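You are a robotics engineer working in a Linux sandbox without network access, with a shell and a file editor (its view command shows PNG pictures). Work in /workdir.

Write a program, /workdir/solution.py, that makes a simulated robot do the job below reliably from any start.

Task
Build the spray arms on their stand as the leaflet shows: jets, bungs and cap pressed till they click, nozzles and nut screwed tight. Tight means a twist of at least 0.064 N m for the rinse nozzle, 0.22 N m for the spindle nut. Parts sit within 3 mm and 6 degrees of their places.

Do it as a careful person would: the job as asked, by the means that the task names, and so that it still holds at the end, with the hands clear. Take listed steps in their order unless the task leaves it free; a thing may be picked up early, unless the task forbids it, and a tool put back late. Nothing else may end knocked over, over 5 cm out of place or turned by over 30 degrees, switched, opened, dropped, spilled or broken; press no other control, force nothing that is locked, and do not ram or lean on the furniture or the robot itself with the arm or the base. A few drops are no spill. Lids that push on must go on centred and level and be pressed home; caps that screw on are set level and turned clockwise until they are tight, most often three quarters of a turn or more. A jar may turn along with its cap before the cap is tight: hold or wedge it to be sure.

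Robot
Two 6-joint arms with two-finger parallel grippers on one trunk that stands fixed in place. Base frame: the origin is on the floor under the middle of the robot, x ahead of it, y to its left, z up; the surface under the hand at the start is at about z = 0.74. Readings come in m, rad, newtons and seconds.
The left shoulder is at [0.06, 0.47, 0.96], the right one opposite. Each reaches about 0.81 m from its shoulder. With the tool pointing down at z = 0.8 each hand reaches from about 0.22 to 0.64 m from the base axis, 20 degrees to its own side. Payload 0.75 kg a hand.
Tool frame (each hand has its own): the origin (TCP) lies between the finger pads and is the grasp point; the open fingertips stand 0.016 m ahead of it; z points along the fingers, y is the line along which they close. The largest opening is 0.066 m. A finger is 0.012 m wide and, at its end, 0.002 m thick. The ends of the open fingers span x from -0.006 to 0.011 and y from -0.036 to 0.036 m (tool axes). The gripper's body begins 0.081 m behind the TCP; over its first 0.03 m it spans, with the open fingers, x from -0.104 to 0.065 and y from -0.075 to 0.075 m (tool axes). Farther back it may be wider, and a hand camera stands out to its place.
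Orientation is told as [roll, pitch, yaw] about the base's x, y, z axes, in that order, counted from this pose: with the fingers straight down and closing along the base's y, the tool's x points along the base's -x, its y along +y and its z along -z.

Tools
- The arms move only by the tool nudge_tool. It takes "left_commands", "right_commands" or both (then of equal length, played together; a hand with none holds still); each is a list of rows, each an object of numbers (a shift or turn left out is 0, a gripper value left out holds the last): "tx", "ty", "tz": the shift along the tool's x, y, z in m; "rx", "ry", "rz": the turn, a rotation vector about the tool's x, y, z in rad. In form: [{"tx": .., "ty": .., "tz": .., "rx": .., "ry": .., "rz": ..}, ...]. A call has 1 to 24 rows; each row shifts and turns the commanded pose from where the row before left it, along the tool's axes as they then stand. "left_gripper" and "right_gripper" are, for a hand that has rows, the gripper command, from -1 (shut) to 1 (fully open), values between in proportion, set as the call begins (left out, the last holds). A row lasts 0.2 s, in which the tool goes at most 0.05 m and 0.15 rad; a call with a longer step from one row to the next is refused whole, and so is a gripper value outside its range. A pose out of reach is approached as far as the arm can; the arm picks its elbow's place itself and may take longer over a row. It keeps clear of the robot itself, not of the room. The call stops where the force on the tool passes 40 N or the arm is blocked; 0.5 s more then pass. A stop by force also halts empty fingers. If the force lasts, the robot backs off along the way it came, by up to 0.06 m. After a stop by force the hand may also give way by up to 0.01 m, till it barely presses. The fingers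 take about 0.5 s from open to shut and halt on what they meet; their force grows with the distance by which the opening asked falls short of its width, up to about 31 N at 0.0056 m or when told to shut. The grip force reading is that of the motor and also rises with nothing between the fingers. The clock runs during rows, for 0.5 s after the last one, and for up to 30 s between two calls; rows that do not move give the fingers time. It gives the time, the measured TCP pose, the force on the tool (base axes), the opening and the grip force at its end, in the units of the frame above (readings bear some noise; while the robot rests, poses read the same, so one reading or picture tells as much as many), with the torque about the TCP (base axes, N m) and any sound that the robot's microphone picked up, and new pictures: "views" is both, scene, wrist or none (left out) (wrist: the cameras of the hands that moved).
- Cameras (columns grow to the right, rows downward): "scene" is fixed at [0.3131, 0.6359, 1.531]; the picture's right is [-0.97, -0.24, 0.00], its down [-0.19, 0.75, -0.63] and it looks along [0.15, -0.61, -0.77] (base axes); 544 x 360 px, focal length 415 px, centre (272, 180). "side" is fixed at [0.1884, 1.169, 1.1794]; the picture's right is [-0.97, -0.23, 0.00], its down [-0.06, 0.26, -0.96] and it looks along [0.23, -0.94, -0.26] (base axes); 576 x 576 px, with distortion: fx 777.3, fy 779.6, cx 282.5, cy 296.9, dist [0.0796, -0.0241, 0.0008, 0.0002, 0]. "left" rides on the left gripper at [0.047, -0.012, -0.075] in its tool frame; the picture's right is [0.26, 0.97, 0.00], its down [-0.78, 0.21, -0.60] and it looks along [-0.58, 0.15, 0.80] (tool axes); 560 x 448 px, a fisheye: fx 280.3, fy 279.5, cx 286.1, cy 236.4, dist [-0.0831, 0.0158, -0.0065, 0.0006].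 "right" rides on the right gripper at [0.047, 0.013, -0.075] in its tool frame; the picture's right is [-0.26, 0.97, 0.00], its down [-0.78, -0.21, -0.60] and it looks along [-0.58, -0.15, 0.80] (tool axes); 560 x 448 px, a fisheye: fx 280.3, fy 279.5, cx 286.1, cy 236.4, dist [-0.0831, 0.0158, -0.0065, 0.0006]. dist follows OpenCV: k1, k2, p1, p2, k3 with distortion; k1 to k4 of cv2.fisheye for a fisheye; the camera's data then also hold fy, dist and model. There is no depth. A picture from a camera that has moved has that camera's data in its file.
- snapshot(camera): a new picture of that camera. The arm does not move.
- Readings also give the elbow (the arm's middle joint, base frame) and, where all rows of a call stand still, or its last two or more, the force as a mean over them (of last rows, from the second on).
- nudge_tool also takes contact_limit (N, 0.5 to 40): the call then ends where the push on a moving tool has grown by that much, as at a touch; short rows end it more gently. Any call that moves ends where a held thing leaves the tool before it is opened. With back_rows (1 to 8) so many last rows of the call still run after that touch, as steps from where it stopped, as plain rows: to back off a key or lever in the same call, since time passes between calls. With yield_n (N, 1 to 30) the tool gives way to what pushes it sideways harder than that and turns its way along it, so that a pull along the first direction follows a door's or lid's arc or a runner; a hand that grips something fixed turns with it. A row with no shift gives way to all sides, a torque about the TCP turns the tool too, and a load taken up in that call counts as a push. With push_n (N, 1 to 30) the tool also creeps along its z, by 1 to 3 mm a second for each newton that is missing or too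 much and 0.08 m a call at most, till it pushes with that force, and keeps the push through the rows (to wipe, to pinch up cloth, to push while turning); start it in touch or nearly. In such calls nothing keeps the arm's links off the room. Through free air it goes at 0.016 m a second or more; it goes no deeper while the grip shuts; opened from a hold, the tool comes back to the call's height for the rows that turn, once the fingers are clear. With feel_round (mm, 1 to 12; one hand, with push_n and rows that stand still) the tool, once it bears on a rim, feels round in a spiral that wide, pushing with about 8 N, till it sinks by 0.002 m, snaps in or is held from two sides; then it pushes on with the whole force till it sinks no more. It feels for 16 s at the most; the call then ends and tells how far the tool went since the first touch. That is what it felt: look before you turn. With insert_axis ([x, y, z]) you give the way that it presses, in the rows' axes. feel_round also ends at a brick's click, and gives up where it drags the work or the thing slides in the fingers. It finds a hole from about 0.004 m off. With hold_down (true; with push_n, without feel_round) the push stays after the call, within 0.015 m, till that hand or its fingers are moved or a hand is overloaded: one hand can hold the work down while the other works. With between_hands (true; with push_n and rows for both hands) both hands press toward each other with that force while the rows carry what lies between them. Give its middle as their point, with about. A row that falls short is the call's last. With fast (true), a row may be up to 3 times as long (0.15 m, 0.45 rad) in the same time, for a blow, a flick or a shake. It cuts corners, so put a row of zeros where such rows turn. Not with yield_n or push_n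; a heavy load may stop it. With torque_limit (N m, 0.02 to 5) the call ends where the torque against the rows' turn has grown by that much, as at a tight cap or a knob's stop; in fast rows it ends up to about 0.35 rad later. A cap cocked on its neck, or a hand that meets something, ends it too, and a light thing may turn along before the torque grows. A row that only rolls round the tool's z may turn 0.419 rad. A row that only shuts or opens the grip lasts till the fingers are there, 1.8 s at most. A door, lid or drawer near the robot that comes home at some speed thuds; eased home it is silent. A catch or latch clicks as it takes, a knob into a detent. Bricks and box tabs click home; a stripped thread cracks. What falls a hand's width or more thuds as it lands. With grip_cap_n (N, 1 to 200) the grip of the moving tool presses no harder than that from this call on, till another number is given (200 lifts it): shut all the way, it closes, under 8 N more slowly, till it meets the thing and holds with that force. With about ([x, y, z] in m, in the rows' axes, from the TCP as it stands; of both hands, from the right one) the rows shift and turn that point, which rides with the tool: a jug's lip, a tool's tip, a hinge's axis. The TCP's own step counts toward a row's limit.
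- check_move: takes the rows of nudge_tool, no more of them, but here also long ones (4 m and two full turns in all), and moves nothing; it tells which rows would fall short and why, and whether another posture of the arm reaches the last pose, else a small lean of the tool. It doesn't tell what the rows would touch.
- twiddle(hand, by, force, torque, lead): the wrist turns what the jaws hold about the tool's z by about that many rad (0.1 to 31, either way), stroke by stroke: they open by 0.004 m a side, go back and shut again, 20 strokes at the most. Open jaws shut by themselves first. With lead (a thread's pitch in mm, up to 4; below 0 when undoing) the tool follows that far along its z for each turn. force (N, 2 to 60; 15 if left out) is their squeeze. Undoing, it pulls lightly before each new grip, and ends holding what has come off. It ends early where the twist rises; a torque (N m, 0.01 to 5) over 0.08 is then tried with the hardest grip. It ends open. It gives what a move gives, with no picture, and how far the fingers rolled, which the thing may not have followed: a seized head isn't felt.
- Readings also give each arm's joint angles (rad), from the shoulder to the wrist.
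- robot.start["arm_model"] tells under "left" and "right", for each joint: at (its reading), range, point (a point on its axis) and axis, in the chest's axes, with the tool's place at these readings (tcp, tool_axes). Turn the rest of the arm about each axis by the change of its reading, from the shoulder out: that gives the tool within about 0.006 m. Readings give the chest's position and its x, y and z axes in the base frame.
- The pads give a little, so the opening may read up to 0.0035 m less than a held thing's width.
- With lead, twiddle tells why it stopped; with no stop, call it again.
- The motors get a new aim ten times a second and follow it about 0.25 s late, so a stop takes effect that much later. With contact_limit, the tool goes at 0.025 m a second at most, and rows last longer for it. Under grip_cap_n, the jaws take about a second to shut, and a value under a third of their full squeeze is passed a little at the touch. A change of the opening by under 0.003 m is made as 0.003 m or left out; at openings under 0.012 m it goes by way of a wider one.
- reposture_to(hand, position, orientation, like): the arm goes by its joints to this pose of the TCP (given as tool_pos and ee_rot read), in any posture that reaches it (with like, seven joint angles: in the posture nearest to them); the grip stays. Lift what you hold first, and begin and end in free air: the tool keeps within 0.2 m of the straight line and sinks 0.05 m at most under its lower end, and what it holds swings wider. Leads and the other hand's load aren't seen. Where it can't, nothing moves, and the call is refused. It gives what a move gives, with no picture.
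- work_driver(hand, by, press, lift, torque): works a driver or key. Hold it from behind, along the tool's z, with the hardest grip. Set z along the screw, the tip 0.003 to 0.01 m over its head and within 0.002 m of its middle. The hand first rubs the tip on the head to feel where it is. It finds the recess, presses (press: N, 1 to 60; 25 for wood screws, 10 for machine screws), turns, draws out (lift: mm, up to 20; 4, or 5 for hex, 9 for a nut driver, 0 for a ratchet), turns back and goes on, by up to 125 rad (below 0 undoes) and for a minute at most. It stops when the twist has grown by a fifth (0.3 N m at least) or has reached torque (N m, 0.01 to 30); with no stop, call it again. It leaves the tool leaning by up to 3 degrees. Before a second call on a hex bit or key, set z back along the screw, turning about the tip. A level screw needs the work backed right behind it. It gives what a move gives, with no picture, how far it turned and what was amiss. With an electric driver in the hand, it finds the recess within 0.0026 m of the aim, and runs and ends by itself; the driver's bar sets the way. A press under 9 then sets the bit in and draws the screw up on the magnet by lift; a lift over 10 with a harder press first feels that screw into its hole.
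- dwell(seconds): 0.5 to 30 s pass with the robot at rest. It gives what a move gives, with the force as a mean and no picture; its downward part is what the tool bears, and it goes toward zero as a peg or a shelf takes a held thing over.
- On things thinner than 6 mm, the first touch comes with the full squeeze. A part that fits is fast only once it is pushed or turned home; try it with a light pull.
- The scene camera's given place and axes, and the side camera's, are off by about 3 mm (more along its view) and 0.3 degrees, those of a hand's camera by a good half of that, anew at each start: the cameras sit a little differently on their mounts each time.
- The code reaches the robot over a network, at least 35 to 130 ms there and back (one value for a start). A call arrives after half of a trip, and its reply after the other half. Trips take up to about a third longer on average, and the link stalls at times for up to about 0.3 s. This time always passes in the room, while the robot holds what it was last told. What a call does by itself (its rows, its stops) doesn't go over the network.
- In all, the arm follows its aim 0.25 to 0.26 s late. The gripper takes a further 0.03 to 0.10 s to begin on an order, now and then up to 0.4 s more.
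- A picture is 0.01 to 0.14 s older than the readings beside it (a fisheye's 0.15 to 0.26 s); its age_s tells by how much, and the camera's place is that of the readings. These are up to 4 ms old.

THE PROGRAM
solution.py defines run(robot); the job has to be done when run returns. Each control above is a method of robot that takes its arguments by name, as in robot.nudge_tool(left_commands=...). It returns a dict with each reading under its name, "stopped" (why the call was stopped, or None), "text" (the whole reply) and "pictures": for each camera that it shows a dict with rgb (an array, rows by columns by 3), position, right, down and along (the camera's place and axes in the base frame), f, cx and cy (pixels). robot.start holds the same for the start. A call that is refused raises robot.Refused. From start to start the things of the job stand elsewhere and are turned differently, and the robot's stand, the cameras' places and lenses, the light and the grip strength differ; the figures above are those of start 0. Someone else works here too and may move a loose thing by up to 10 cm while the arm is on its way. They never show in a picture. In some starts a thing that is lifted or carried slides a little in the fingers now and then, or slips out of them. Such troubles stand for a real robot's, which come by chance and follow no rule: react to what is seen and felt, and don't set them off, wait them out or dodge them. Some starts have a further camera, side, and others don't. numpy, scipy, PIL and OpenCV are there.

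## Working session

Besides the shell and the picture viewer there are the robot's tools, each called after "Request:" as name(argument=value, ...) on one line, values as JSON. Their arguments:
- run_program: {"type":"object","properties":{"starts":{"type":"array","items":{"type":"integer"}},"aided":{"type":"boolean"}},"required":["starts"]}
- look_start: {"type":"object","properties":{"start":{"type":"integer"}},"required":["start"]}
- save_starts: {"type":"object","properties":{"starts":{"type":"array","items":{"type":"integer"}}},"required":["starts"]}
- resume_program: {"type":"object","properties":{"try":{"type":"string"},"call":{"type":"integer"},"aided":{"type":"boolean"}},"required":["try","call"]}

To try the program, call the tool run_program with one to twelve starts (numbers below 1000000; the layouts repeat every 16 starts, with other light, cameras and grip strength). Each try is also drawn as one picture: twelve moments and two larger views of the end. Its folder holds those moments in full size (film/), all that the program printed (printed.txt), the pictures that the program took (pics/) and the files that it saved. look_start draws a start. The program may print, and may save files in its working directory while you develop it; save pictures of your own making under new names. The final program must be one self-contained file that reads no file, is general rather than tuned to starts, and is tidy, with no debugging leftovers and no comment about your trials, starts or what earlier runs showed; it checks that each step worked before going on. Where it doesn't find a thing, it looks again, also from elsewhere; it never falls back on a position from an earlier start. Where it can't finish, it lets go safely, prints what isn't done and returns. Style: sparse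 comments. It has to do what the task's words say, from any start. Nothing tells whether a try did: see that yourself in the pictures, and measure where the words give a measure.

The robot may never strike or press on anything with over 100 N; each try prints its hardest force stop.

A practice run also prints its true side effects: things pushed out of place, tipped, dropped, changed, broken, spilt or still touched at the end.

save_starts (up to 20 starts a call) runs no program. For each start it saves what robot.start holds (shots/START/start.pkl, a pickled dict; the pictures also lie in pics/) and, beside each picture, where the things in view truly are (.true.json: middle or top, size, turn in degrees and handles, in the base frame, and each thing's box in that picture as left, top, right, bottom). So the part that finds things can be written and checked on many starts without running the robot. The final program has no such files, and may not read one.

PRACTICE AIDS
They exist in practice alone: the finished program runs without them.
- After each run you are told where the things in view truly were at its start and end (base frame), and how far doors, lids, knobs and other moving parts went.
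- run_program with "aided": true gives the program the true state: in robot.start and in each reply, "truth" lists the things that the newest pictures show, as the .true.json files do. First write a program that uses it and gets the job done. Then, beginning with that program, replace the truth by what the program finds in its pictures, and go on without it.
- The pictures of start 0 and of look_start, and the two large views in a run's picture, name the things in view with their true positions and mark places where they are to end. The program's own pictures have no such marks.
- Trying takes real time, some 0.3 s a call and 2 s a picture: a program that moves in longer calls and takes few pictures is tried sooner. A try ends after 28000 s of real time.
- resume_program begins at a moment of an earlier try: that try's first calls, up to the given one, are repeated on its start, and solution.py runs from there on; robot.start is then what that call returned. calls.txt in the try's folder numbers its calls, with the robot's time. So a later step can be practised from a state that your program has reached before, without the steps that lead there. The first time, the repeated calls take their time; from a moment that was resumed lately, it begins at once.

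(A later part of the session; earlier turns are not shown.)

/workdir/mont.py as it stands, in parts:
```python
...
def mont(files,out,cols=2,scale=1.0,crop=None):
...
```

View /workdir/v/a.png

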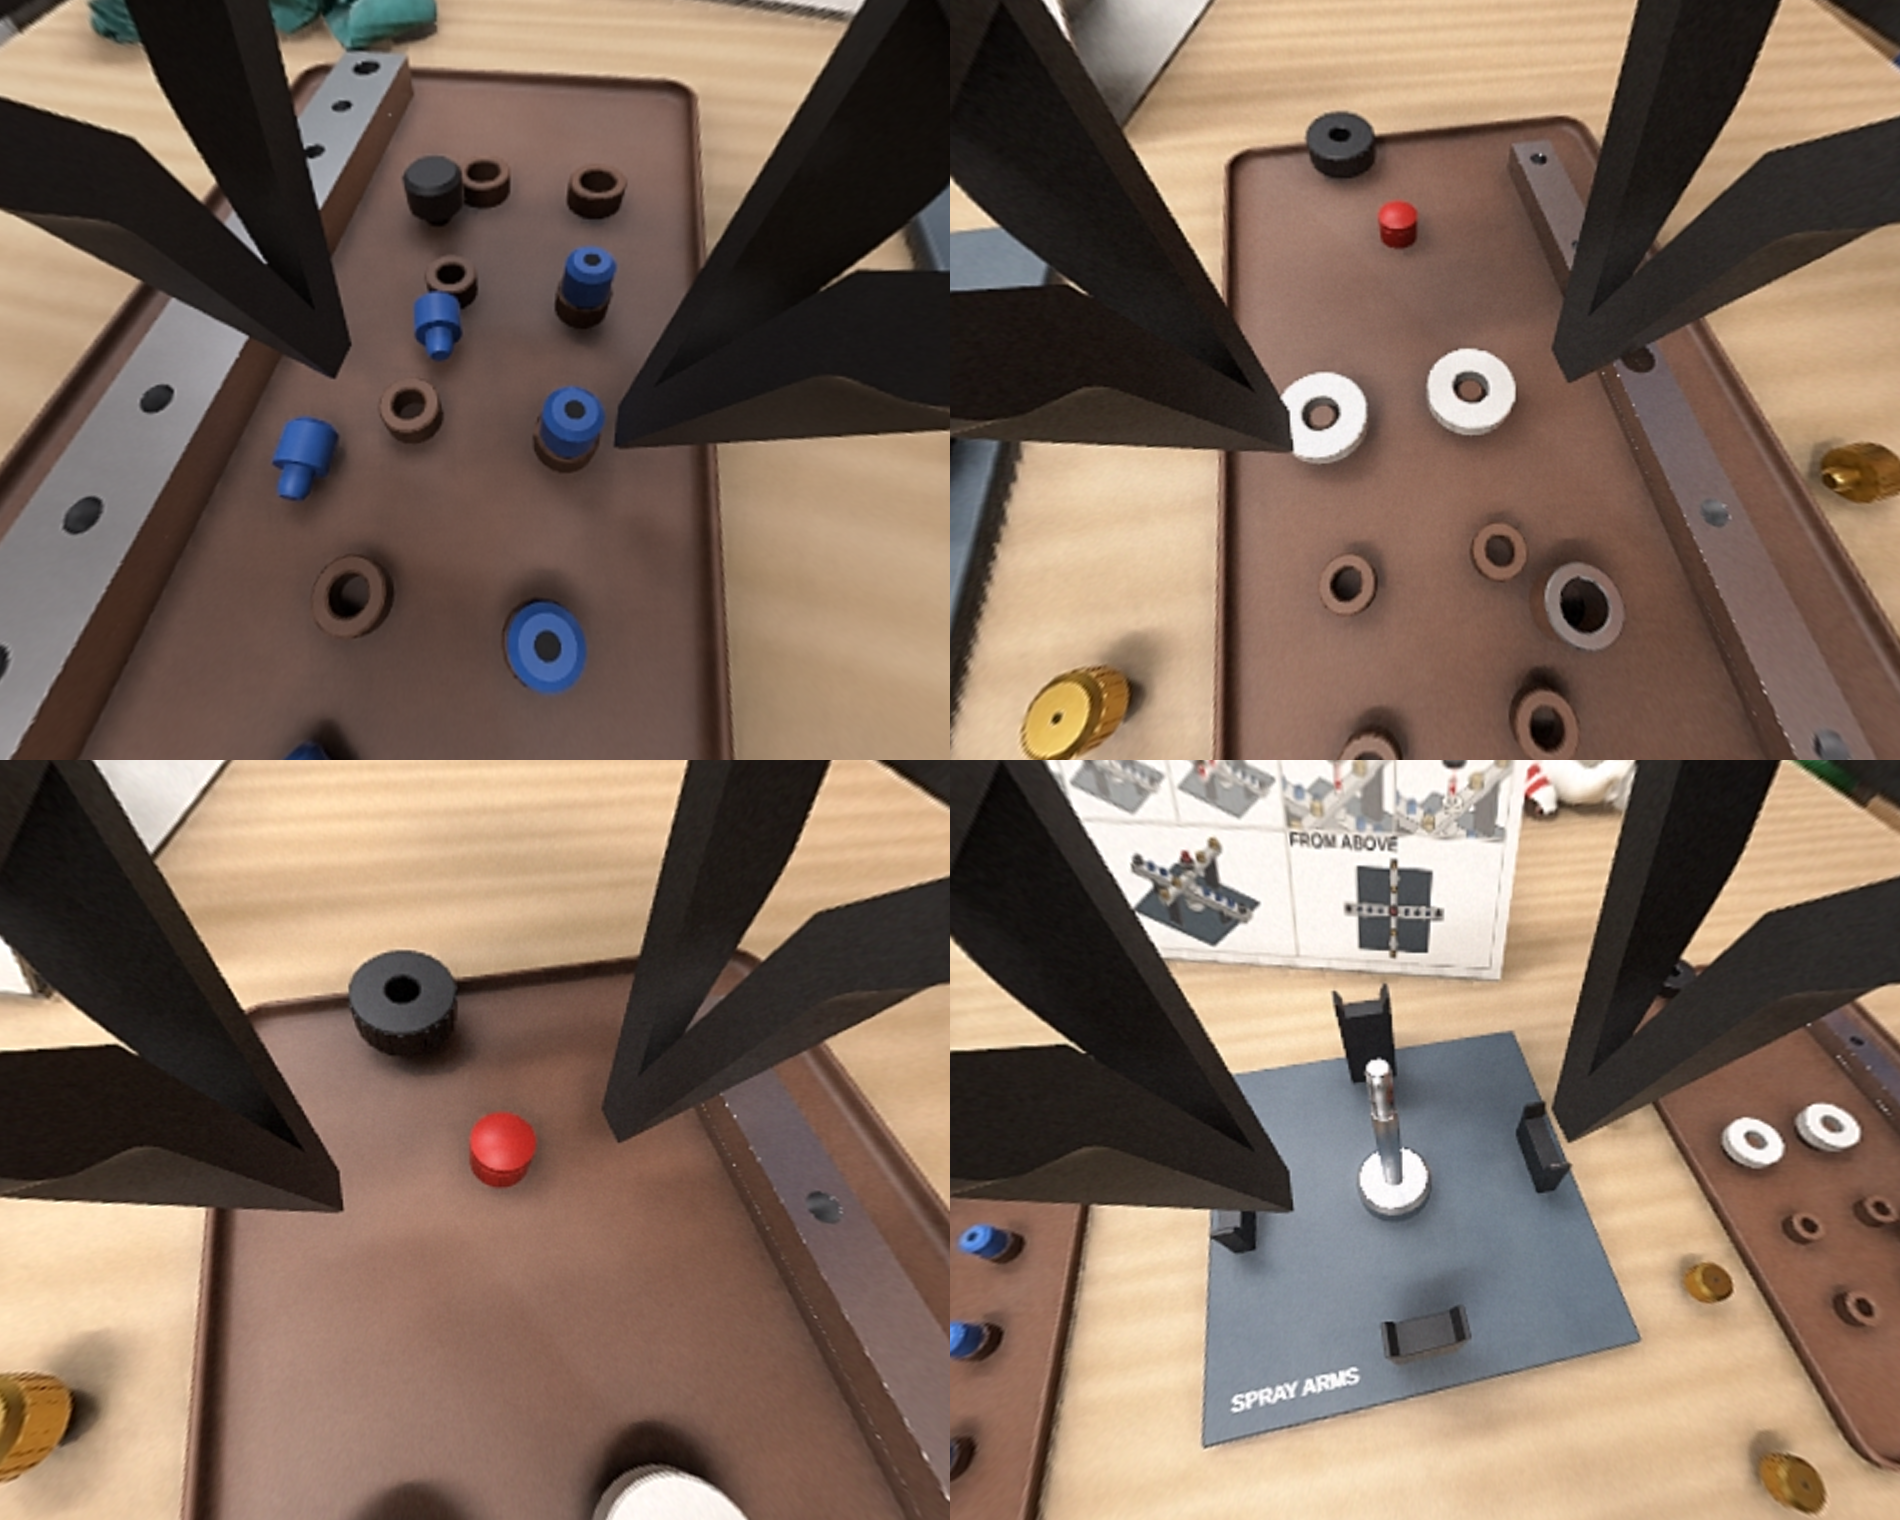

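```bash
cd /workdir; cat > solution.py <<'E'
import numpy as np, cv2, pickle
from scipy.spatial.transform import Rotation as Rot
R0=np.diag([-1.,1,-1])
def rot(rpy): return Rot.from_euler('xyz',rpy).as_matrix()@R0
def run(robot):
    st=dict(robot.start)
    cmd={h:(np.array(st[h+'_tool_pos']),rot(st[h+'_ee_rot'])) for h in ('left','right')}
    log=[]
    def go(hand,p,rpy,views=None,show=False,hold=1,step=0.03,**k):
        P,R=cmd[hand]
        Rg=rot(rpy); d=np.array(p)-P; w=Rot.from_matrix(R.T@Rg).as_rotvec()
        n=int(max(1,np.ceil(np.linalg.norm(d)/step),np.ceil(np.linalg.norm(w)/0.12)))
        rows=[]
        for i in range(n):
            Ri=R@Rot.from_rotvec(w*i/n).as_matrix()
            t=Ri.T@d/n
            rows.append(dict(zip(('tx','ty','tz','rx','ry','rz'),map(float,[*t,*(w/n)]))))
        rows+=[{}]*hold
        kw={hand+'_commands':rows,**k}
        if views: kw['views']=views
        r=robot.nudge_tool(**kw); st.update(r)
        cmd[hand]=(np.array(p,float),Rg)
        log.append(dict(hand=hand,p=np.array(p,float),R=Rg,r={a:b for a,b in r.items() if a not in('pictures',)}))
        print(hand,'goal',np.round(p,4),np.round(rpy,3),'->',r[hand+'_tool_pos'],r[hand+'_ee_rot'],r['stopped'],r[hand+'_contact_force'],r[hand+'_grip_width'])
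        if show: print(r['text'])
        return r
    p=np.array([0.40,-0.15,0.92]); a=np.zeros(3)
    go('right',p,a)
    for i in range(3): go('right',p,a,hold=3)
    for ax in range(3):
        for s in [1]*6+[-1]*12+[1]*6:
            p=p.copy(); p[ax]+=0.003*s; go('right',p,a)
    for ax in range(3):
        for s in [1]*4+[-1]*8+[1]*4:
            a=a.copy(); a[ax]+=0.02*s; go('right',p,a)
    rng=np.random.default_rng(0)
    for h,sg in (('right',-1),('left',1)):
        for i in range(40):
            p=np.array([rng.uniform(0.3,0.5),sg*rng.uniform(0.1,0.35),rng.uniform(0.88,0.95)]); a=rng.uniform(-1,1,3)*[0.4,0.4,0.8]
            go(h,p,a)
        go(h,[0.3,sg*0.3,0.98],[0,0,0])
    go('right',[0.455,-0.05,0.93],[0,0,0],'wrist')
    go('right',[0.46,-0.044,0.845],[0,0,0],'both')
    go('right',[0.46,-0.044,0.845],[0,0,0],'both',right_gripper=-1,hold=4)
    for i in range(1,9):
        r=go('right',[0.46-0.012*i,-0.044,0.845],[0,0,0],'scene',hold=3)
        print([(t['centre'],t['yaw'],t['tilt']) for t in r['truth'] if 'stand' in t['name']])
    go('right',st['right_tool_pos'],[0,0,0],'both',right_gripper=1,hold=4,show=True)
    go('right',np.array(st['right_tool_pos'])+[0,0,0.08],[0,0,0],'both')
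    pickle.dump(log,open('log.pkl','wb'))
E
```

```text
(no output)
```

Request:
run_program(starts=[0], aided=true)

```text
start 0: the program ran to its end; ended at 326 s after 219 calls; force stops 0; side effects: none; picture: runs/004_start0/film.png
truly, at the start (base frame, m): spindle stand middle [0.46, -0.044, 0.801], turned -90.0 degrees; wide wash arm middle [0.446, 0.291, 0.753], turned 0.0 degrees; narrow rinse arm middle [0.44, -0.387, 0.751], turned 0.0 degrees; bearing ring middle [0.44, -0.268, 0.755], turned 90.0 degrees; bearing ring middle [0.44, -0.322, 0.755], turned 90.0 degrees; spacer sleeve middle [0.366, -0.335, 0.754], turned 13.0 degrees; wash jet middle [0.333, 0.218, 0.751], turned -66.0 degrees; wash jet middle [0.371, 0.179, 0.756], turned 90.0 degrees; wash jet middle [0.4, 0.249, 0.751], turned -153.0 degrees; wash jet middle [0.421, 0.179, 0.756], turned 90.0 degrees; wash jet middle [0.45, 0.223, 0.751], turned -123.0 degrees; wash jet middle [0.471, 0.179, 0.756], turned 90.0 degrees; end bung middle [0.508, 0.24, 0.754], turned -103.0 degrees; end bung middle [0.524, 0.112, 0.75], turned 56.0 degrees; rinse nozzle middle [0.284, -0.188, 0.75], turned 81.0 degrees; rinse nozzle middle [0.385, -0.449, 0.749], turned -178.0 degrees
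truly, at the end (base frame, m): spindle stand middle [0.415, -0.069, 0.801], turned -86.0 degrees; wide wash arm middle [0.446, 0.291, 0.753], turned 0.0 degrees; narrow rinse arm middle [0.44, -0.387, 0.751], turned 0.0 degrees; bearing ring middle [0.44, -0.268, 0.755], turned 90.0 degrees; bearing ring middle [0.44, -0.322, 0.755], turned 90.0 degrees; spacer sleeve middle [0.366, -0.335, 0.754], turned 13.0 degrees; wash jet middle [0.333, 0.218, 0.751], turned -66.0 degrees; wash jet middle [0.371, 0.179, 0.756], turned 90.0 degrees; wash jet middle [0.4, 0.249, 0.751], turned -153.0 degrees; wash jet middle [0.421, 0.179, 0.756], turned 90.0 degrees; wash jet middle [0.45, 0.223, 0.751], turned -123.0 degrees; wash jet middle [0.471, 0.179, 0.756], turned 90.0 degrees; end bung middle [0.508, 0.24, 0.754], turned -103.0 degrees; end bung middle [0.524, 0.112, 0.75], turned 56.0 degrees; rinse nozzle middle [0.284, -0.188, 0.75], turned 81.0 degrees; rinse nozzle middle [0.385, -0.449, 0.749], turned -178.0 degrees
.044  0.845] [0 0 0] -> [0.462, -0.0496, 0.8552] [0.113, -0.045, -0.145] None [2.4, 5.2, 0.4] 0.0099
right goal [ 0.448 -0.044  0.845] [0 0 0] -> [0.4596, -0.0517, 0.855] [0.122, -0.052, -0.16] None [15.1, 16.1, 3.0] 0.0099
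[([0.455, -0.051, 0.801], -89.0, 0)]
right goal [ 0.436 -0.044  0.845] [0 0 0] -> [0.4546, -0.0556, 0.8551] [0.122, -0.058, -0.173] None [16.6, 15.0, 2.8] 0.0099
[([0.45, -0.055, 0.801], -89.0, 0)]
right goal [ 0.424 -0.044  0.845] [0 0 0] -> [0.4489, -0.0591, 0.8551] [0.12, -0.061, -0.182] None [18.3, 14.0, 2.4] 0.0099
[([0.445, -0.059, 0.801], -88.0, 0)]
right goal [ 0.412 -0.044  0.845] [0 0 0] -> [0.4441, -0.0619, 0.8549] [0.12, -0.065, -0.195] None [18.9, 13.3, 3.2] 0.0099
[([0.44, -0.061, 0.801], -88.0, 0)]
right goal [ 0.4   -0.044  0.845] [0 0 0] -> [0.4371, -0.0644, 0.8544] [0.12, -0.068, -0.206] None [18.3, 11.8, 3.4] 0.0103
[([0.434, -0.064, 0.801], -88.0, 0)]
right goal [ 0.388 -0.044  0.845] [0 0 0] -> [0.4283, -0.0665, 0.8543] [0.115, -0.07, -0.21] None [18.8, 9.8, 3.0] 0.0099
[([0.426, -0.066, 0.801], -87.0, 0)]
right goal [ 0.376 -0.044  0.845] [0 0 0] -> [0.422, -0.0678, 0.8538] [0.115, -0.072, -0.22] None [19.4, 8.2, 2.6] 0.0099
[([0.421, -0.068, 0.801], -86.0, 0)]
right goal [ 0.364 -0.044  0.845] [0 0 0] -> [0.4135, -0.0687, 0.8531] [0.11, -0.075, -0.218] None [19.1, 7.4, 2.7] 0.0099
[([0.415, -0.069, 0.801], -86.0, 0)]
right goal [ 0.4135 -0.0687  0.8531] [0 0 0] -> [0.4166, -0.0808, 0.8558] [0.086, -0.037, -0.154] None [-2.9, -1.8, 0.4] 0.0661
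time: 324.9
left_tool_pos: [0.2989, 0.3012, 0.9791]
left_ee_rot: [-0.006, 0.005, -0.002]
left_contact_force: [-0.1, 0.4, 0.0]
left_mean force: [-0.43, 0.37, -0.42]
left_ft_torque: [-0.03, 0.02, 0.02]
left_grip_width: 0.0661
left_grip_force: 0.0
left_joint angles: [0.611, -0.176, 0.0, 2.04, 0.009, 1.279, 0.606]
left_elbow: [0.065, 0.467, 1.2659]
right_tool_pos: [0.4166, -0.0808, 0.8558]
right_ee_rot: [0.086, -0.037, -0.154]
right_contact_force: [-2.9, -1.8, 0.4]
right_mean force: [-2.51, -2.8, 0.18]
right_ft_torque: [0.1, -0.11, 0.03]
right_grip_width: 0.0661
right_grip_force: 0.2
right_joint angles: [0.822, 0.653, 0.0, 1.285, 0.019, 1.114, 0.965]
right_elbow: [0.216, -0.3019, 1.1618]
right joints allow a turn about the tool's z of: [2.094, -4.014]
chest position: [0.0001, -0.0001, 0.9602]
chest axes: [[1.0, 0.0, 0.0], [0.0, 1.0, 0.0], [0.0, 0.0, 1.0]]
right goal [ 0.4166 -0.0808  0.9358] [0 0 0] -> [0.4126, -0.0983, 0.9228] [0.064, -0.022, -0.15] None [0.8, 0.0, -1.2] 0.0661
```

```bash
cd /workdir; ls runs/004_start0; sed -n '1,30p;53,92p' runs/004_start0/printed.txt | cut -c1-170; sed -n '205,212p' runs/004_start0/printed.txt
```

```text
calls.txt
film
film.png
log.pkl
pics
printed.txt
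solution.py
right goal [ 0.4  -0.15  0.92] [0. 0. 0.] -> [0.3982, -0.149, 0.9225] [0.002, 0.0, 0.002] None [-0.2, -0.4, 0.7] 0.0661
right goal [ 0.4  -0.15  0.92] [0. 0. 0.] -> [0.3984, -0.1489, 0.9225] [0.002, 0.0, 0.002] None [-1.3, -1.2, 1.0] 0.0661
right goal [ 0.4  -0.15  0.92] [0. 0. 0.] -> [0.3984, -0.1488, 0.9224] [0.002, 0.0, 0.002] None [-1.0, -1.8, -0.1] 0.0661
right goal [ 0.4  -0.15  0.92] [0. 0. 0.] -> [0.3985, -0.1487, 0.9224] [0.002, 0.0, 0.002] None [-1.9, -0.9, 0.6] 0.0661
right goal [ 0.403 -0.15   0.92 ] [0. 0. 0.] -> [0.4003, -0.1496, 0.9219] [0.002, 0.0, 0.003] None [-2.7, -1.6, -0.2] 0.0661
right goal [ 0.406 -0.15   0.92 ] [0. 0. 0.] -> [0.4037, -0.1487, 0.9224] [0.005, -0.003, 0.003] None [-2.9, -2.2, -0.5] 0.0661
right goal [ 0.409 -0.15   0.92 ] [0. 0. 0.] -> [0.4069, -0.1489, 0.9223] [0.005, -0.003, 0.003] None [-2.8, -2.6, -0.2] 0.0661
right goal [ 0.412 -0.15   0.92 ] [0. 0. 0.] -> [0.4107, -0.1491, 0.9214] [0.005, -0.003, 0.002] None [-2.6, -3.3, -1.0] 0.0661
right goal [ 0.415 -0.15   0.92 ] [0. 0. 0.] -> [0.414, -0.1493, 0.9221] [0.005, -0.003, 0.002] None [-2.5, -2.3, -1.0] 0.0661
right goal [ 0.418 -0.15   0.92 ] [0. 0. 0.] -> [0.4168, -0.1494, 0.9225] [0.005, -0.003, 0.003] None [-2.9, -2.3, -0.8] 0.0661
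right goal [ 0.415 -0.15   0.92 ] [0. 0. 0.] -> [0.4166, -0.1496, 0.9221] [0.003, -0.002, 0.003] None [0.1, 1.5, 1.2] 0.0661
right goal [ 0.412 -0.15   0.92 ] [0. 0. 0.] -> [0.4137, -0.1519, 0.9174] [-0.003, 0.007, 0.004] None [2.6, 2.1, 0.7] 0.0661
right goal [ 0.409 -0.15   0.92 ] [0. 0. 0.] -> [0.4106, -0.1522, 0.9137] [-0.007, 0.013, 0.004] None [3.3, 1.6, 0.4] 0.0661
right goal [ 0.406 -0.15   0.92 ] [0. 0. 0.] -> [0.4076, -0.1516, 0.9113] [-0.01, 0.014, 0.003] None [4.2, 3.4, 0.2] 0.0661
right goal [ 0.403 -0.15   0.92 ] [0. 0. 0.] -> [0.4045, -0.1508, 0.9114] [-0.01, 0.014, 0.003] None [2.8, 2.8, -1.4] 0.0661
right goal [ 0.4  -0.15  0.92] [0. 0. 0.] -> [0.4008, -0.1509, 0.9116] [-0.01, 0.016, 0.003] None [3.4, 3.8, -0.4] 0.0661
right goal [ 0.397 -0.15   0.92 ] [0. 0. 0.] -> [0.3977, -0.1504, 0.9122] [-0.01, 0.014, 0.003] None [3.2, 3.1, -0.2] 0.0661
right goal [ 0.394 -0.15   0.92 ] [0. 0. 0.] -> [0.3955, -0.1507, 0.9125] [-0.01, 0.014, 0.003] None [3.1, 2.7, -0.2] 0.0661
right goal [ 0.391 -0.15   0.92 ] [0. 0. 0.] -> [0.3925, -0.1512, 0.9126] [-0.01, 0.014, 0.003] None [3.3, 2.8, -1.5] 0.0661
right goal [ 0.388 -0.15   0.92 ] [0. 0. 0.] -> [0.39, -0.1506, 0.9129] [-0.01, 0.014, 0.003] None [2.9, 2.8, -0.2] 0.0661
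right goal [ 0.385 -0.15   0.92 ] [0. 0. 0.] -> [0.386, -0.1512, 0.9135] [-0.01, 0.014, 0.003] None [3.4, 2.2, 0.2] 0.0661
right goal [ 0.382 -0.15   0.92 ] [0. 0. 0.] -> [0.3829, -0.1519, 0.9133] [-0.01, 0.014, 0.003] None [2.4, 3.9, -1.0] 0.0661
right goal [ 0.385 -0.15   0.92 ] [0. 0. 0.] -> [0.3836, -0.1513, 0.9139] [-0.009, 0.012, 0.003] None [0.0, -0.8, -1.4] 0.0661
right goal [ 0.388 -0.15   0.92 ] [0. 0. 0.] -> [0.386, -0.1499, 0.9171] [-0.002, 0.005, 0.002] None [-1.3, -0.5, -1.6] 0.0661
right goal [ 0.391 -0.15   0.92 ] [0. 0. 0.] -> [0.3893, -0.1502, 0.9193] [0.002, 0.002, 0.002] None [-2.1, -2.4, -0.8] 0.0661
right goal [ 0.394 -0.15   0.92 ] [0. 0. 0.] -> [0.3926, -0.1491, 0.9227] [0.007, -0.004, 0.002] None [-3.2, -1.7, -1.6] 0.0661
right goal [ 0.397 -0.15   0.92 ] [0. 0. 0.] -> [0.3953, -0.1495, 0.9211] [0.007, -0.004, 0.004] None [-3.0, -1.7, -0.7] 0.0661
right goal [ 0.4  -0.15  0.92] [0. 0. 0.] -> [0.3978, -0.1495, 0.9219] [0.005, -0.002, 0.003] None [-2.6, -2.3, -1.2] 0.0661
right goal [ 0.4   -0.147  0.92 ] [0. 0. 0.] -> [0.3997, -0.1476, 0.9224] [0.005, -0.002, 0.003] None [-2.1, -2.2, -0.3] 0.0661
right goal [ 0.4   -0.144  0.92 ] [0. 0. 0.] -> [0.4007, -0.145, 0.9227] [0.005, -0.002, 0.003] None [-3.1, -2.5, 0.0] 0.0661
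right goal [ 0.4   -0.15   0.923] [0. 0. 0.] -> [0.3997, -0.1511, 0.922] [0.002, 0.002, 0.004] None [-2.5, -2.1, -1.3] 0.0661
right goal [ 0.4   -0.15   0.926] [0. 0. 0.] -> [0.3999, -0.1508, 0.9239] [0.002, 0.003, 0.004] None [-2.2, -1.7, -1.7] 0.0661
right goal [ 0.4   -0.15   0.929] [0. 0. 0.] -> [0.3995, -0.1511, 0.9248] [-0.002, 0.007, 0.004] None [-0.8, -1.9, -1.3] 0.0661
right goal [ 0.4   -0.15   0.932] [0. 0. 0.] -> [0.3991, -0.1511, 0.9263] [-0.004, 0.009, 0.004] None [-0.5, -0.9, -1.2] 0.0661
right goal [ 0.4   -0.15   0.935] [0. 0. 0.] -> [0.3989, -0.1512, 0.9278] [-0.005, 0.011, 0.003] None [-1.1, -1.1, -1.4] 0.0661
right goal [ 0.4   -0.15   0.938] [0. 0. 0.] -> [0.3992, -0.1512, 0.9305] [-0.007, 0.012, 0.004] None [-0.5, -0.4, -2.0] 0.0661
right goal [ 0.4   -0.15   0.935] [0. 0. 0.] -> [0.3994, -0.1511, 0.9307] [-0.007, 0.01, 0.004] None [1.6, 1.5, -0.9] 0.0661
right goal [ 0.4   -0.15   0.932] [0. 0. 0.] -> [0.4004, -0.1499, 0.9307] [-0.002, 0.005, 0.003] None [1.3, 2.7, 0.8] 0.0661
right goal [ 0.4   -0.15   0.929] [0. 0. 0.] -> [0.401, -0.1494, 0.9298] [0.002, 0.002, 0.003] None [2.0, 1.3, 0.4] 0.0661
right goal [ 0.4   -0.15   0.926] [0. 0. 0.] -> [0.4005, -0.1495, 0.9269] [0.003, 0.0, 0.003] None [1.8, 1.7, 1.2] 0.0661
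right goal [ 0.4   -0.15   0.923] [0. 0. 0.] -> [0.4012, -0.149, 0.9263] [0.007, -0.003, 0.003] None [0.4, 0.9, 1.1] 0.0661
right goal [ 0.4  -0.15  0.92] [0. 0. 0.] -> [0.4009, -0.1492, 0.9241] [0.007, -0.003, 0.003] None [0.8, 0.0, 1.3] 0.0661
right goal [ 0.4   -0.15   0.917] [0. 0. 0.] -> [0.4008, -0.1496, 0.922] [0.008, -0.005, 0.003] None [0.6, -0.2, 0.8] 0.0661
right goal [ 0.4   -0.15   0.914] [0. 0. 0.] -> [0.4006, -0.1495, 0.9199] [0.01, -0.005, 0.003] None [0.9, 0.4, 1.8] 0.0661
right goal [ 0.4   -0.15   0.911] [0. 0. 0.] -> [0.4003, -0.1499, 0.9166] [0.009, -0.005, 0.003] None [-0.4, 0.4, 0.7] 0.0661
right goal [ 0.4   -0.15   0.908] [0. 0. 0.] -> [0.4001, -0.1497, 0.9136] [0.009, -0.005, 0.003] None [0.0, 0.4, 1.0] 0.0661
right goal [ 0.4   -0.15   0.905] [0. 0. 0.] -> [0.4009, -0.149, 0.9104] [0.009, -0.005, 0.003] None [-0.5, -0.2, 0.5] 0.0661
right goal [ 0.4   -0.15   0.902] [0. 0. 0.] -> [0.4008, -0.1493, 0.9085] [0.01, -0.005, 0.003] None [0.6, 0.1, 1.5] 0.0661
right goal [ 0.4   -0.15   0.905] [0. 0. 0.] -> [0.4007, -0.1494, 0.9083] [0.01, -0.005, 0.003] None [-0.1, -0.2, 0.4] 0.0661
right goal [ 0.4   -0.15   0.908] [0. 0. 0.] -> [0.3996, -0.1504, 0.9085] [0.005, 0.0, 0.003] None [-0.6, -1.5, -0.7] 0.0661
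right goal [ 0.4   -0.15   0.911] [0. 0. 0.] -> [0.3994, -0.1504, 0.91] [0.002, 0.003, 0.003] None [-0.9, -2.4, -0.9] 0.0661
right goal [ 0.4   -0.15   0.914] [0. 0. 0.] -> [0.3989, -0.1508, 0.9102] [0.0, 0.005, 0.003] None [1.0, 0.1, -1.0] 0.0661
right goal [ 0.4   -0.15   0.917] [0. 0. 0.] -> [0.3985, -0.1509, 0.912] [-0.004, 0.009, 0.004] None [-0.6, -1.0, -1.0] 0.0661
right goal [ 0.4  -0.15  0.92] [0. 0. 0.] -> [0.399, -0.1507, 0.9145] [-0.004, 0.009, 0.004] None [-1.2, -0.6, -2.7] 0.0661
right goal [ 0.4  -0.15  0.92] [0.02 0.   0.  ] -> [0.3995, -0.1493, 0.9124] [0.01, 0.009, 0.003] None [2.8, 2.7, -0.3] 0.0661
right goal [ 0.4  -0.15  0.92] [0.04 0.   0.  ] -> [0.3989, -0.1497, 0.9117] [0.028, 0.012, 0.002] None [3.7, 2.7, -0.8] 0.0661
right goal [ 0.4  -0.15  0.92] [0.06 0.   0.  ] -> [0.3985, -0.1497, 0.9118] [0.047, 0.014, 0.0] None [3.7, 3.7, -1.1] 0.0661
right goal [ 0.4  -0.15  0.92] [0.08 0.   0.  ] -> [0.3987, -0.1495, 0.9122] [0.068, 0.017, 0.002] None [3.1, 3.3, -0.1] 0.0661
right goal [ 0.4  -0.15  0.92] [0.06 0.   0.  ] -> [0.3988, -0.1512, 0.9124] [0.054, 0.012, 0.002] None [1.4, -0.4, -1.0] 0.0661
right goal [ 0.4  -0.15  0.92] [0.04 0.   0.  ] -> [0.3993, -0.1508, 0.916] [0.04, 0.005, -0.002] None [-1.1, -2.2, -1.7] 0.0661
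right goal [ 0.4  -0.15  0.92] [0.02 0.   0.  ] -> [0.3992, -0.1513, 0.9203] [0.025, 0.002, -0.002] None [-1.8, -1.9, -0.4] 0.0661
right goal [ 0.4  -0.15  0.92] [-0.  0.  0.] -> [0.3995, -0.1506, 0.9217] [0.007, 0.002, -0.002] None [-2.4, -3.7, -0.3] 0.0661
right goal [ 0.4  -0.15  0.92] [-0.02  0.    0.  ] -> [0.4, -0.1508, 0.9213] [-0.013, 0.0, -0.002] None [-3.3, -3.0, -0.5] 0.0661
right goal [ 0.4  -0.15  0.92] [-0.04  0.    0.  ] -> [0.4005, -0.1496, 0.9216] [-0.031, 0.0, -0.004] None [-1.2, -2.8, 0.5] 0.0661
right goal [ 0.4  -0.15  0.92] [-0.06  0.    0.  ] -> [0.4009, -0.1507, 0.921] [-0.054, 0.002, -0.002] None [-3.2, -2.4, -1.1] 0.0661
right goal [ 0.4  -0.15  0.92] [-0.08  0.    0.  ] -> [0.4007, -0.1504, 0.9214] [-0.073, 0.0, -0.003] None [-2.2, -2.6, 0.5] 0.0661
right goal [ 0.4  -0.15  0.92] [-0.06  0.    0.  ] -> [0.401, -0.1481, 0.921] [-0.059, 0.0, -0.002] None [0.6, 1.0, 0.5] 0.0661
right goal [ 0.4  -0.15  0.92] [-0.04  0.    0.  ] -> [0.4006, -0.1481, 0.917] [-0.047, 0.007, -0.001] None [1.8, 2.5, 1.1] 0.0661
right goal [ 0.4  -0.15  0.92] [-0.02  0.    0.  ] -> [0.3997, -0.1486, 0.9121] [-0.035, 0.014, -0.003] None [3.1, 4.5, -0.2] 0.0661
right goal [ 0.4  -0.15  0.92] [-0.  0.  0.] -> [0.4004, -0.149, 0.9111] [-0.012, 0.019, -0.002] None [3.0, 3.7, -0.2] 0.0661
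left goal [0.3135 0.2933 0.9375] [-0.081 -0.165 -0.357] -> [0.3151, 0.2928, 0.9362] [-0.093, -0.159, -0.352] None [3.5, -1.1, -0.1] 0.0661
left goal [0.3  0.3  0.98] [0 0 0] -> [0.2977, 0.3022, 0.9769] [-0.002, 0.01, 0.0] None [-1.1, 0.7, -1.6] 0.0661
right goal [ 0.455 -0.05   0.93 ] [0 0 0] -> [0.4561, -0.074, 0.9337] [0.093, -0.035, -0.146] None [-3.7, -3.7, -0.5] 0.0661
right goal [ 0.46  -0.044  0.845] [0 0 0] -> [0.4668, -0.0609, 0.8554] [0.094, -0.037, -0.148] None [-0.4, -1.3, 1.7] 0.0661
right goal [ 0.46  -0.044  0.845] [0 0 0] -> [0.462, -0.0496, 0.8552] [0.113, -0.045, -0.145] None [2.4, 5.2, 0.4] 0.0099
right goal [ 0.448 -0.044  0.845] [0 0 0] -> [0.4596, -0.0517, 0.855] [0.122, -0.052, -0.16] None [15.1, 16.1, 3.0] 0.0099
[([0.455, -0.051, 0.801], -89.0, 0)]
right goal [ 0.436 -0.044  0.845] [0 0 0] -> [0.4546, -0.0556, 0.8551] [0.122, -0.058, -0.173] None [16.6, 15.0, 2.8] 0.0099
```

```bash
cd /workdir; cat > kin.py <<'E'
import numpy as np
from scipy.spatial.transform import Rotation as Rot
R0=np.diag([-1.,1,-1])
def rot(rpy): return Rot.from_euler('xyz',rpy).as_matrix()@R0
def rv(v): return Rot.from_rotvec(v).as_matrix()
def vr(R): return Rot.from_matrix(R).as_rotvec()
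J6=[0,1,3,4,5,6]
class Kin:
    def __init__(s,m,chest):
        s.at=np.array(m['at'])[J6]; s.pt=np.array(m['point'])[J6]+chest; a=np.array(m['axis'])[J6]; s.ax=a/np.linalg.norm(a,axis=1)[:,None]
        s.tcp=np.array(m['tcp'])+chest; U,_,V=np.linalg.svd(np.array(m['tool_axes']).T); s.R=U@V; s.rng=np.array(m['range'])[J6]
    def fk(s,q,jac=False):
        R=np.eye(3); t=np.zeros(3); A=[];P=[]
        for i in range(6):
            A.append(R@s.ax[i]); P.append(R@s.pt[i]+t)
            Ri=rv(s.ax[i]*(q[i]-s.at[i])); t=t+R@(s.pt[i]-Ri@s.pt[i]); R=R@Ri
        p=R@s.tcp+t; Rt=R@s.R
        if not jac: return p,Rt
        A=np.array(A);P=np.array(P)
        return p,Rt,np.vstack([np.cross(A,p-P).T,A.T])
    def ik(s,p,R,q):
        q=np.array(q,float)
        for _ in range(40):
            pp,RR,J=s.fk(q,True); e=np.r_[p-pp,vr(R@RR.T)]
            if np.abs(e).max()<1e-6: break
            d=np.linalg.solve(J.T@J+1e-5*np.eye(6),J.T@e); q+=d/max(1,np.abs(d).max()/0.3)
        return q
E
python3 -c "
from kin import *
import pickle
np.set_printoptions(precision=4,suppress=True,linewidth=200)
d=pickle.load(open('shots/0/start.pkl','rb')); L=pickle.load(open('runs/004_start0/log.pkl','rb'))
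K={h:Kin(d['arm_model'][h],np.array(d['chest position'])) for h in ('left','right')}
for i,l in enumerate(L):
    h=l['hand'];r=l['r'];q=np.array(r[h+'_joint angles'])[J6]
    p,R,J=K[h].fk(q,True); P=np.array(r[h+'_tool_pos']);RR=rot(r[h+'_ee_rot'])
    qc=K[h].ik(l['p'],l['R'],q); qm=K[h].ik(P,RR,q)
    tau=J.T@np.r_[r[h+'_contact_force'],r[h+'_ft_torque']]
    if 124<=i<150 or 165<=i<180 or i>=208: print(i,h[0],(p-P)*1e3,(qc-qm)*1e3,tau.round(2), r['stopped'] or '')
for i in range(124,166):
    t=L[i]['r']['text']
    ex=[x for x in t.split('\n') if not x.startswith(('left','right','time','chest'))]
    if ex: print(i,ex)
"
```

```text
124 r [0.3689 0.0259 0.0628] [ 0.2436  5.5584 -4.0702 -6.7448  5.3824 -6.2334] [-0.31  0.43  1.49  0.2   1.    0.03] 
125 r [-0.0494 -0.0533  0.0627] [ -1.738  -18.3476   7.461   -8.109   -8.7461   6.842 ] [-0.18  0.15 -0.79  0.07 -0.44 -0.01] 
126 r [ 0.0949 -0.4022 -0.387 ] [  54.9335   18.9791    4.4415  -82.8467   61.5428 -119.4702] [ 0.16  0.25  0.68  0.05  0.87 -0.03] 
127 r [ 0.4474 -0.2459  0.4259] [   7.5726   46.722  -135.042   -69.4101  141.1676 -132.4193] [-0.02  0.15 -1.06 -0.04 -0.75  0.01] 
128 r [0.0463 0.232  0.8015] [  44.577   135.0433 -295.906  -103.067   225.3581   20.4105] [ 0.22  0.98  0.41 -0.09 -0.25  0.01] 
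129 r [ 0.2079 -0.6324 -0.1507] [  21.4822  113.2701 -220.8864  -77.8255  208.9427  -53.1142] [ 0.15 -0.74 -0.55  0.12 -0.03  0.01] 
130 r [ 0.1878 -0.4162  0.1553] [  29.3801  126.4011 -257.2043  -90.0586  196.4689  -87.3635] [-0.09 -0.11 -1.08  0.03 -0.75  0.  ] 
131 r [ 0.0924  0.0915 -0.1246] [   0.8988  103.5348 -209.8348  -91.5409  209.3416  -40.2727] [ 0.54 -0.16  0.17  0.09  0.24 -0.01] 
132 r [-0.0944  0.2408  0.1765] [   9.6756  106.4371 -235.8568 -113.613   216.9933  -29.1391] [-0.1   0.36 -0.52 -0.   -0.69 -0.02] 
133 r [ 0.2835 -0.1238  0.385 ] [ -18.5384   54.1285 -125.6394   61.2905  109.8662 -239.8362] [0.04 0.04 0.66 0.12 0.45 0.01] 
134 r [ 0.1128 -0.2355  0.223 ] [  -6.5883   75.9824 -156.0867   11.9579  168.5291 -173.9462] [ 0.09 -0.13  0.69  0.05  0.37  0.01] 
135 r [ 0.4688 -0.2424  0.3609] [ -53.0154   63.5801 -170.8076  -49.6516  139.8482 -223.9985] [ 0.04 -0.12 -1.26 -0.13 -0.84  0.02] 
136 r [-0.0307 -0.1944  0.2734] [  13.4553  128.6242 -256.8724  -78.1697  200.5086 -104.3676] [ 0.02  0.17  1.   -0.01  0.48 -0.01] 
137 r [ 0.2855 -0.2421  0.3137] [  53.5295  178.6119 -326.279   -65.8071  228.7324  -68.743 ] [-0.37  0.34  1.12 -0.22  0.59  0.  ] 
138 r [ 0.252  -0.416   0.6553] [  -4.5034  102.9638 -238.418  -192.0413  204.9197   60.265 ] [-0.21  0.16 -0.54  0.05 -0.27  0.02] 
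139 r [0.1094 0.0502 0.3919] [  72.118   171.1721 -380.6379 -114.219   269.2967   -5.0515] [ 0.17 -0.07  0.68  0.02  0.45  0.  ] 
140 r [ 0.2767 -0.4768 -0.0747] [ -22.1254  126.3174 -238.3699  -96.8088  195.4557  -84.0186] [-0.32 -0.08 -1.06 -0.01 -0.58  0.01] 
141 r [0.0057 0.0988 0.2755] [  48.3411  133.1193 -285.2577 -110.1079  222.6889  -31.6408] [ 0.   -0.35  0.33  0.06  0.27  0.04] 
142 r [ 0.4563 -0.3138  0.0277] [   4.6902   86.8102 -200.6157 -100.5216  201.9184  -67.4943] [ 0.11  0.12 -0.67  0.06 -0.59 -0.01] 
143 r [ 0.2728 -0.2189  0.2108] [  57.0815  211.7454 -398.3618  -85.6585  273.997   -42.0553] [ 0.18  0.18  1.05 -0.09  0.64  0.  ] 
144 r [0.0542 0.0467 0.5437] [ -14.523    76.7045 -172.7198   -1.8503  149.2763 -186.4958] [ 0.04  0.18 -0.89 -0.03 -0.57  0.01] 
145 r [-0.3716  0.142  -0.4273] [  43.3257  164.7945 -302.9394  -57.406   220.1402 -108.7266] [ 0.13 -0.13  0.74  0.03  0.62 -0.02] 
146 r [ 0.1249 -0.4726  0.0069] [  46.1508  126.0323 -290.2717  -81.8547  233.4967  -68.1345] [ 0.01 -0.23 -1.3   0.01 -0.94 -0.01] 
147 r [ 0.6328 -0.0245  0.7557] [  53.9087  154.2476 -342.9879  -86.6198  244.5627   11.298 ] [ 0.09  0.21 -0.44  0.05 -0.34 -0.02] 
148 r [-0.2713 -0.4732  0.0949] [  23.0183   79.2812 -244.2173 -176.9939  209.8171   54.7651] [-0.24  0.47 -0.61  0.   -0.51  0.03] 
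149 r [0.4192 0.4422 0.7715] [ -51.631    41.3173 -124.7095   41.9809  179.3419 -233.1734] [-0.36 -0.02  0.75 -0.04  0.5   0.05] 
165 l [-0.4429 -0.1666  0.308 ] [-2.4034  6.8163  5.0501 -6.3526 -3.1453  4.8593] [ 0.07 -0.18 -0.2   0.02  0.08  0.01] 
166 l [ 0.0729  0.1791 -0.0142] [  1.1362   6.6506  -2.4607 -16.2069  -2.601    4.6869] [-0.4   0.02  0.58 -0.06  0.46 -0.  ] 
167 l [0.4161 0.0958 0.4858] [ -2.0967   6.5445 -10.6522  -8.5007   3.9451  -1.3014] [-0.05  0.63  1.47 -0.03  0.94  0.02] 
168 l [ 0.1113  0.0009 -0.2636] [ -2.3469 -23.446    4.7763  -9.6674  -3.6539   5.5068] [-0.12 -0.01 -1.32 -0.02 -0.97 -0.03] 
169 l [-0.0034  0.1101 -0.0516] [ -1.1581 -16.3404   7.0982  -0.1769  -9.0204  -5.2466] [-0.25  0.32 -0.62 -0.03 -0.56  0.02] 
170 l [0.1551 0.398  0.24  ] [  0.4104   0.2596  -5.4194 -12.4585   1.2912   7.7002] [-0.15  0.44  1.25 -0.16  0.63 -0.01] 
171 l [ 0.0697 -0.0911  0.2202] [ -0.957   -8.5705  18.3279 -14.0125 -11.9434  -0.2661] [-0.15  0.57  1.25  0.11  0.91 -0.04] 
172 l [ 0.0594 -0.1064 -0.0976] [  0.1524 -27.786   10.5602 -13.306   -2.9692   3.7106] [ 0.63  0.09 -1.26  0.16 -1.09 -0.03] 
173 l [ 0.0108 -0.2219  0.3005] [  1.9956 -22.3475  15.5369   2.0063 -12.7196  -9.5669] [-0.16  0.13 -1.   -0.   -0.67 -0.03] 
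174 l [ 0.4502 -0.3607  0.9776] [ -0.2987   4.319   -2.4366 -10.3579   5.1357   3.5   ] [-0.   -0.21  0.45  0.07  0.41  0.  ] 
175 l [0.6258 0.1306 0.1424] [ 0.8849  3.3261 -8.0195 -9.1906 -5.094   1.6159] [-0.28  0.18  1.31 -0.06  1.05  0.02] 
176 l [ 0.3538 -0.4308  0.7039] [ -2.25   -12.4798   1.2826  -3.5323  -0.9565  -5.0314] [ 0.09 -0.19 -0.98 -0.01 -0.5  -0.05] 
177 l [-0.2244 -0.3987  0.477 ] [ 0.5312  6.4598 -9.2674 -2.3767  3.4094 -1.083 ] [ 0.33  0.52  1.37 -0.17  0.79 -0.01] 
178 l [0.1761 0.0195 0.5364] [  3.8223 -23.477   13.8973 -15.7673  -3.5606   6.0938] [ 0.06  0.05 -1.2   0.04 -0.78  0.03] 
179 l [-0.2075  0.0319 -0.32  ] [  2.1325   7.6767  -6.0385 -11.5023  -7.5428   8.2495] [-0.34  0.35  1.48  0.01  1.01  0.01] 
208 r [-0.1818  0.2337  0.8379] [  19.46    159.8843 -278.9559  -31.804   236.8221 -114.6157] [ 1.   -0.84 -1.57  0.19 -1.13  0.05] 
209 r [0.165  0.1379 0.2844] [  33.3747  130.3241 -221.7192  -29.6283  220.9906 -114.7761] [-0.03 -3.8  -6.56  0.05 -4.2   0.13] 
210 r [0.1047 0.1729 0.1001] [  44.9965  115.4747 -191.4691  -22.2945  209.4448 -117.2863] [-1.11 -3.78 -6.82 -0.34 -4.34  0.13] 
211 r [ 0.0728  0.172  -0.0226] [  56.1866  102.5929 -165.511   -16.5923  196.6468 -116.4102] [-2.19 -3.51 -6.89 -0.76 -4.34  0.09] 
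212 r [0.281  0.0537 0.2029] [  67.922    89.5406 -140.5501  -10.4578  187.1471 -119.3021] [-2.74 -3.96 -7.27 -0.88 -4.36  0.11] 
213 r [ 0.3693 -0.1515  0.5004] [  76.9822   82.7208 -128.4982   -4.8879  183.638  -122.95  ] [-3.05 -3.98 -7.11 -1.06 -4.15  0.06] 
214 r [-0.1159 -0.512  -0.3521] [  82.9358   77.7692 -118.2353    2.2516  175.084  -123.8255] [-4.09 -3.62 -6.75 -1.43 -3.89  0.09] 
215 r [0.5394 0.0096 0.7878] [  92.3202   68.2168 -101.5326    7.0674  168.8438 -126.3715] [-4.95 -3.2  -6.37 -1.73 -3.62  0.09] 
216 r [ 0.3256 -0.2072  0.2185] [  97.5803   61.0477  -89.7855   14.6159  161.2122 -122.4921] [-5.06 -3.28 -6.33 -1.96 -3.55 -0.03] 
217 r [ 0.2227 -0.6502 -0.094 ] [  26.2254   95.0302 -168.5843  -19.67    165.5053 -118.1854] [ 0.51 -0.02  0.74  0.14  0.5  -0.03] 
218 r [-0.1832  0.2357  0.7463] [  24.7703  106.685  -230.5915  -19.8983  188.87   -119.55  ] [-0.33  0.48  0.11 -0.11 -0.21  0.03] 
```

```bash
cd /workdir; cat > plot.py <<'E'
import numpy as np, cv2
COL=[(200,0,0),(0,0,220),(0,150,0),(200,0,200),(0,160,200),(150,150,0),(0,0,0)]
def panel(series,title='',w=620,h=260,lines=True):
    im=np.full((h,w,3),255,np.uint8)
    X=np.concatenate([np.asarray(s[0],float) for s in series]);Y=np.concatenate([np.asarray(s[1],float) for s in series])
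    x0,x1,y0,y1=X.min(),X.max()+1e-9,Y.min(),Y.max()+1e-9
    f=lambda x,y:(int(55+(x-x0)/(x1-x0)*(w-65)),int(h-22-(y-y0)/(y1-y0)*(h-40)))
    for v in np.linspace(y0,y1,5):
        cv2.line(im,f(x0,v),f(x1,v),(225,225,225)); cv2.putText(im,'%.3g'%v,(0,f(x0,v)[1]),0,0.4,(0,0,0))
    for v in np.linspace(x0,x1,5): cv2.putText(im,'%.3g'%v,(f(v,y0)[0]-20,h-4),0,0.4,(0,0,0))
    if y0<0<y1: cv2.line(im,f(x0,0),f(x1,0),(150,150,150))
    for k,(x,y) in enumerate(series):
        P=[f(a,b) for a,b in zip(x,y)]
        for p in P: cv2.circle(im,p,2,COL[k%7],-1)
        if lines: cv2.polylines(im,[np.array(P)],False,COL[k%7],1,cv2.LINE_AA)
    cv2.putText(im,title,(60,12),0,0.45,(0,0,0))
    return im
E
python3 -c "
from kin import *; from plot import *; from mont import *
import pickle
d=pickle.load(open('shots/0/start.pkl','rb')); L=pickle.load(open('runs/004_start0/log.pkl','rb'))
K={h:Kin(d['arm_model'][h],np.array(d['chest position'])) for h in ('left','right')}
Q=[];C=[]
for i,l in enumerate(L[:124]):
    h=l['hand'];r=l['r'];q=np.array(r[h+'_joint angles'])[J6]
    P=np.array(r[h+'_tool_pos']);RR=rot(r[h+'_ee_rot'])
    C.append(K[h].ik(l['p'],l['R'],q)); Q.append(K[h].ik(P,RR,q))
Q=np.array(Q);C=np.array(C);n=np.arange(len(Q))
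mont([panel([(n,(C[:,j]-C[0,j])*1e3),(n,(Q[:,j]-C[0,j])*1e3),(n,(C[:,j]-Q[:,j])*1e3)],'joint %d cmd/meas/err'%j,w=800) for j in range(6)],'v/a.png',2)
"
```

```text
(no output)
```

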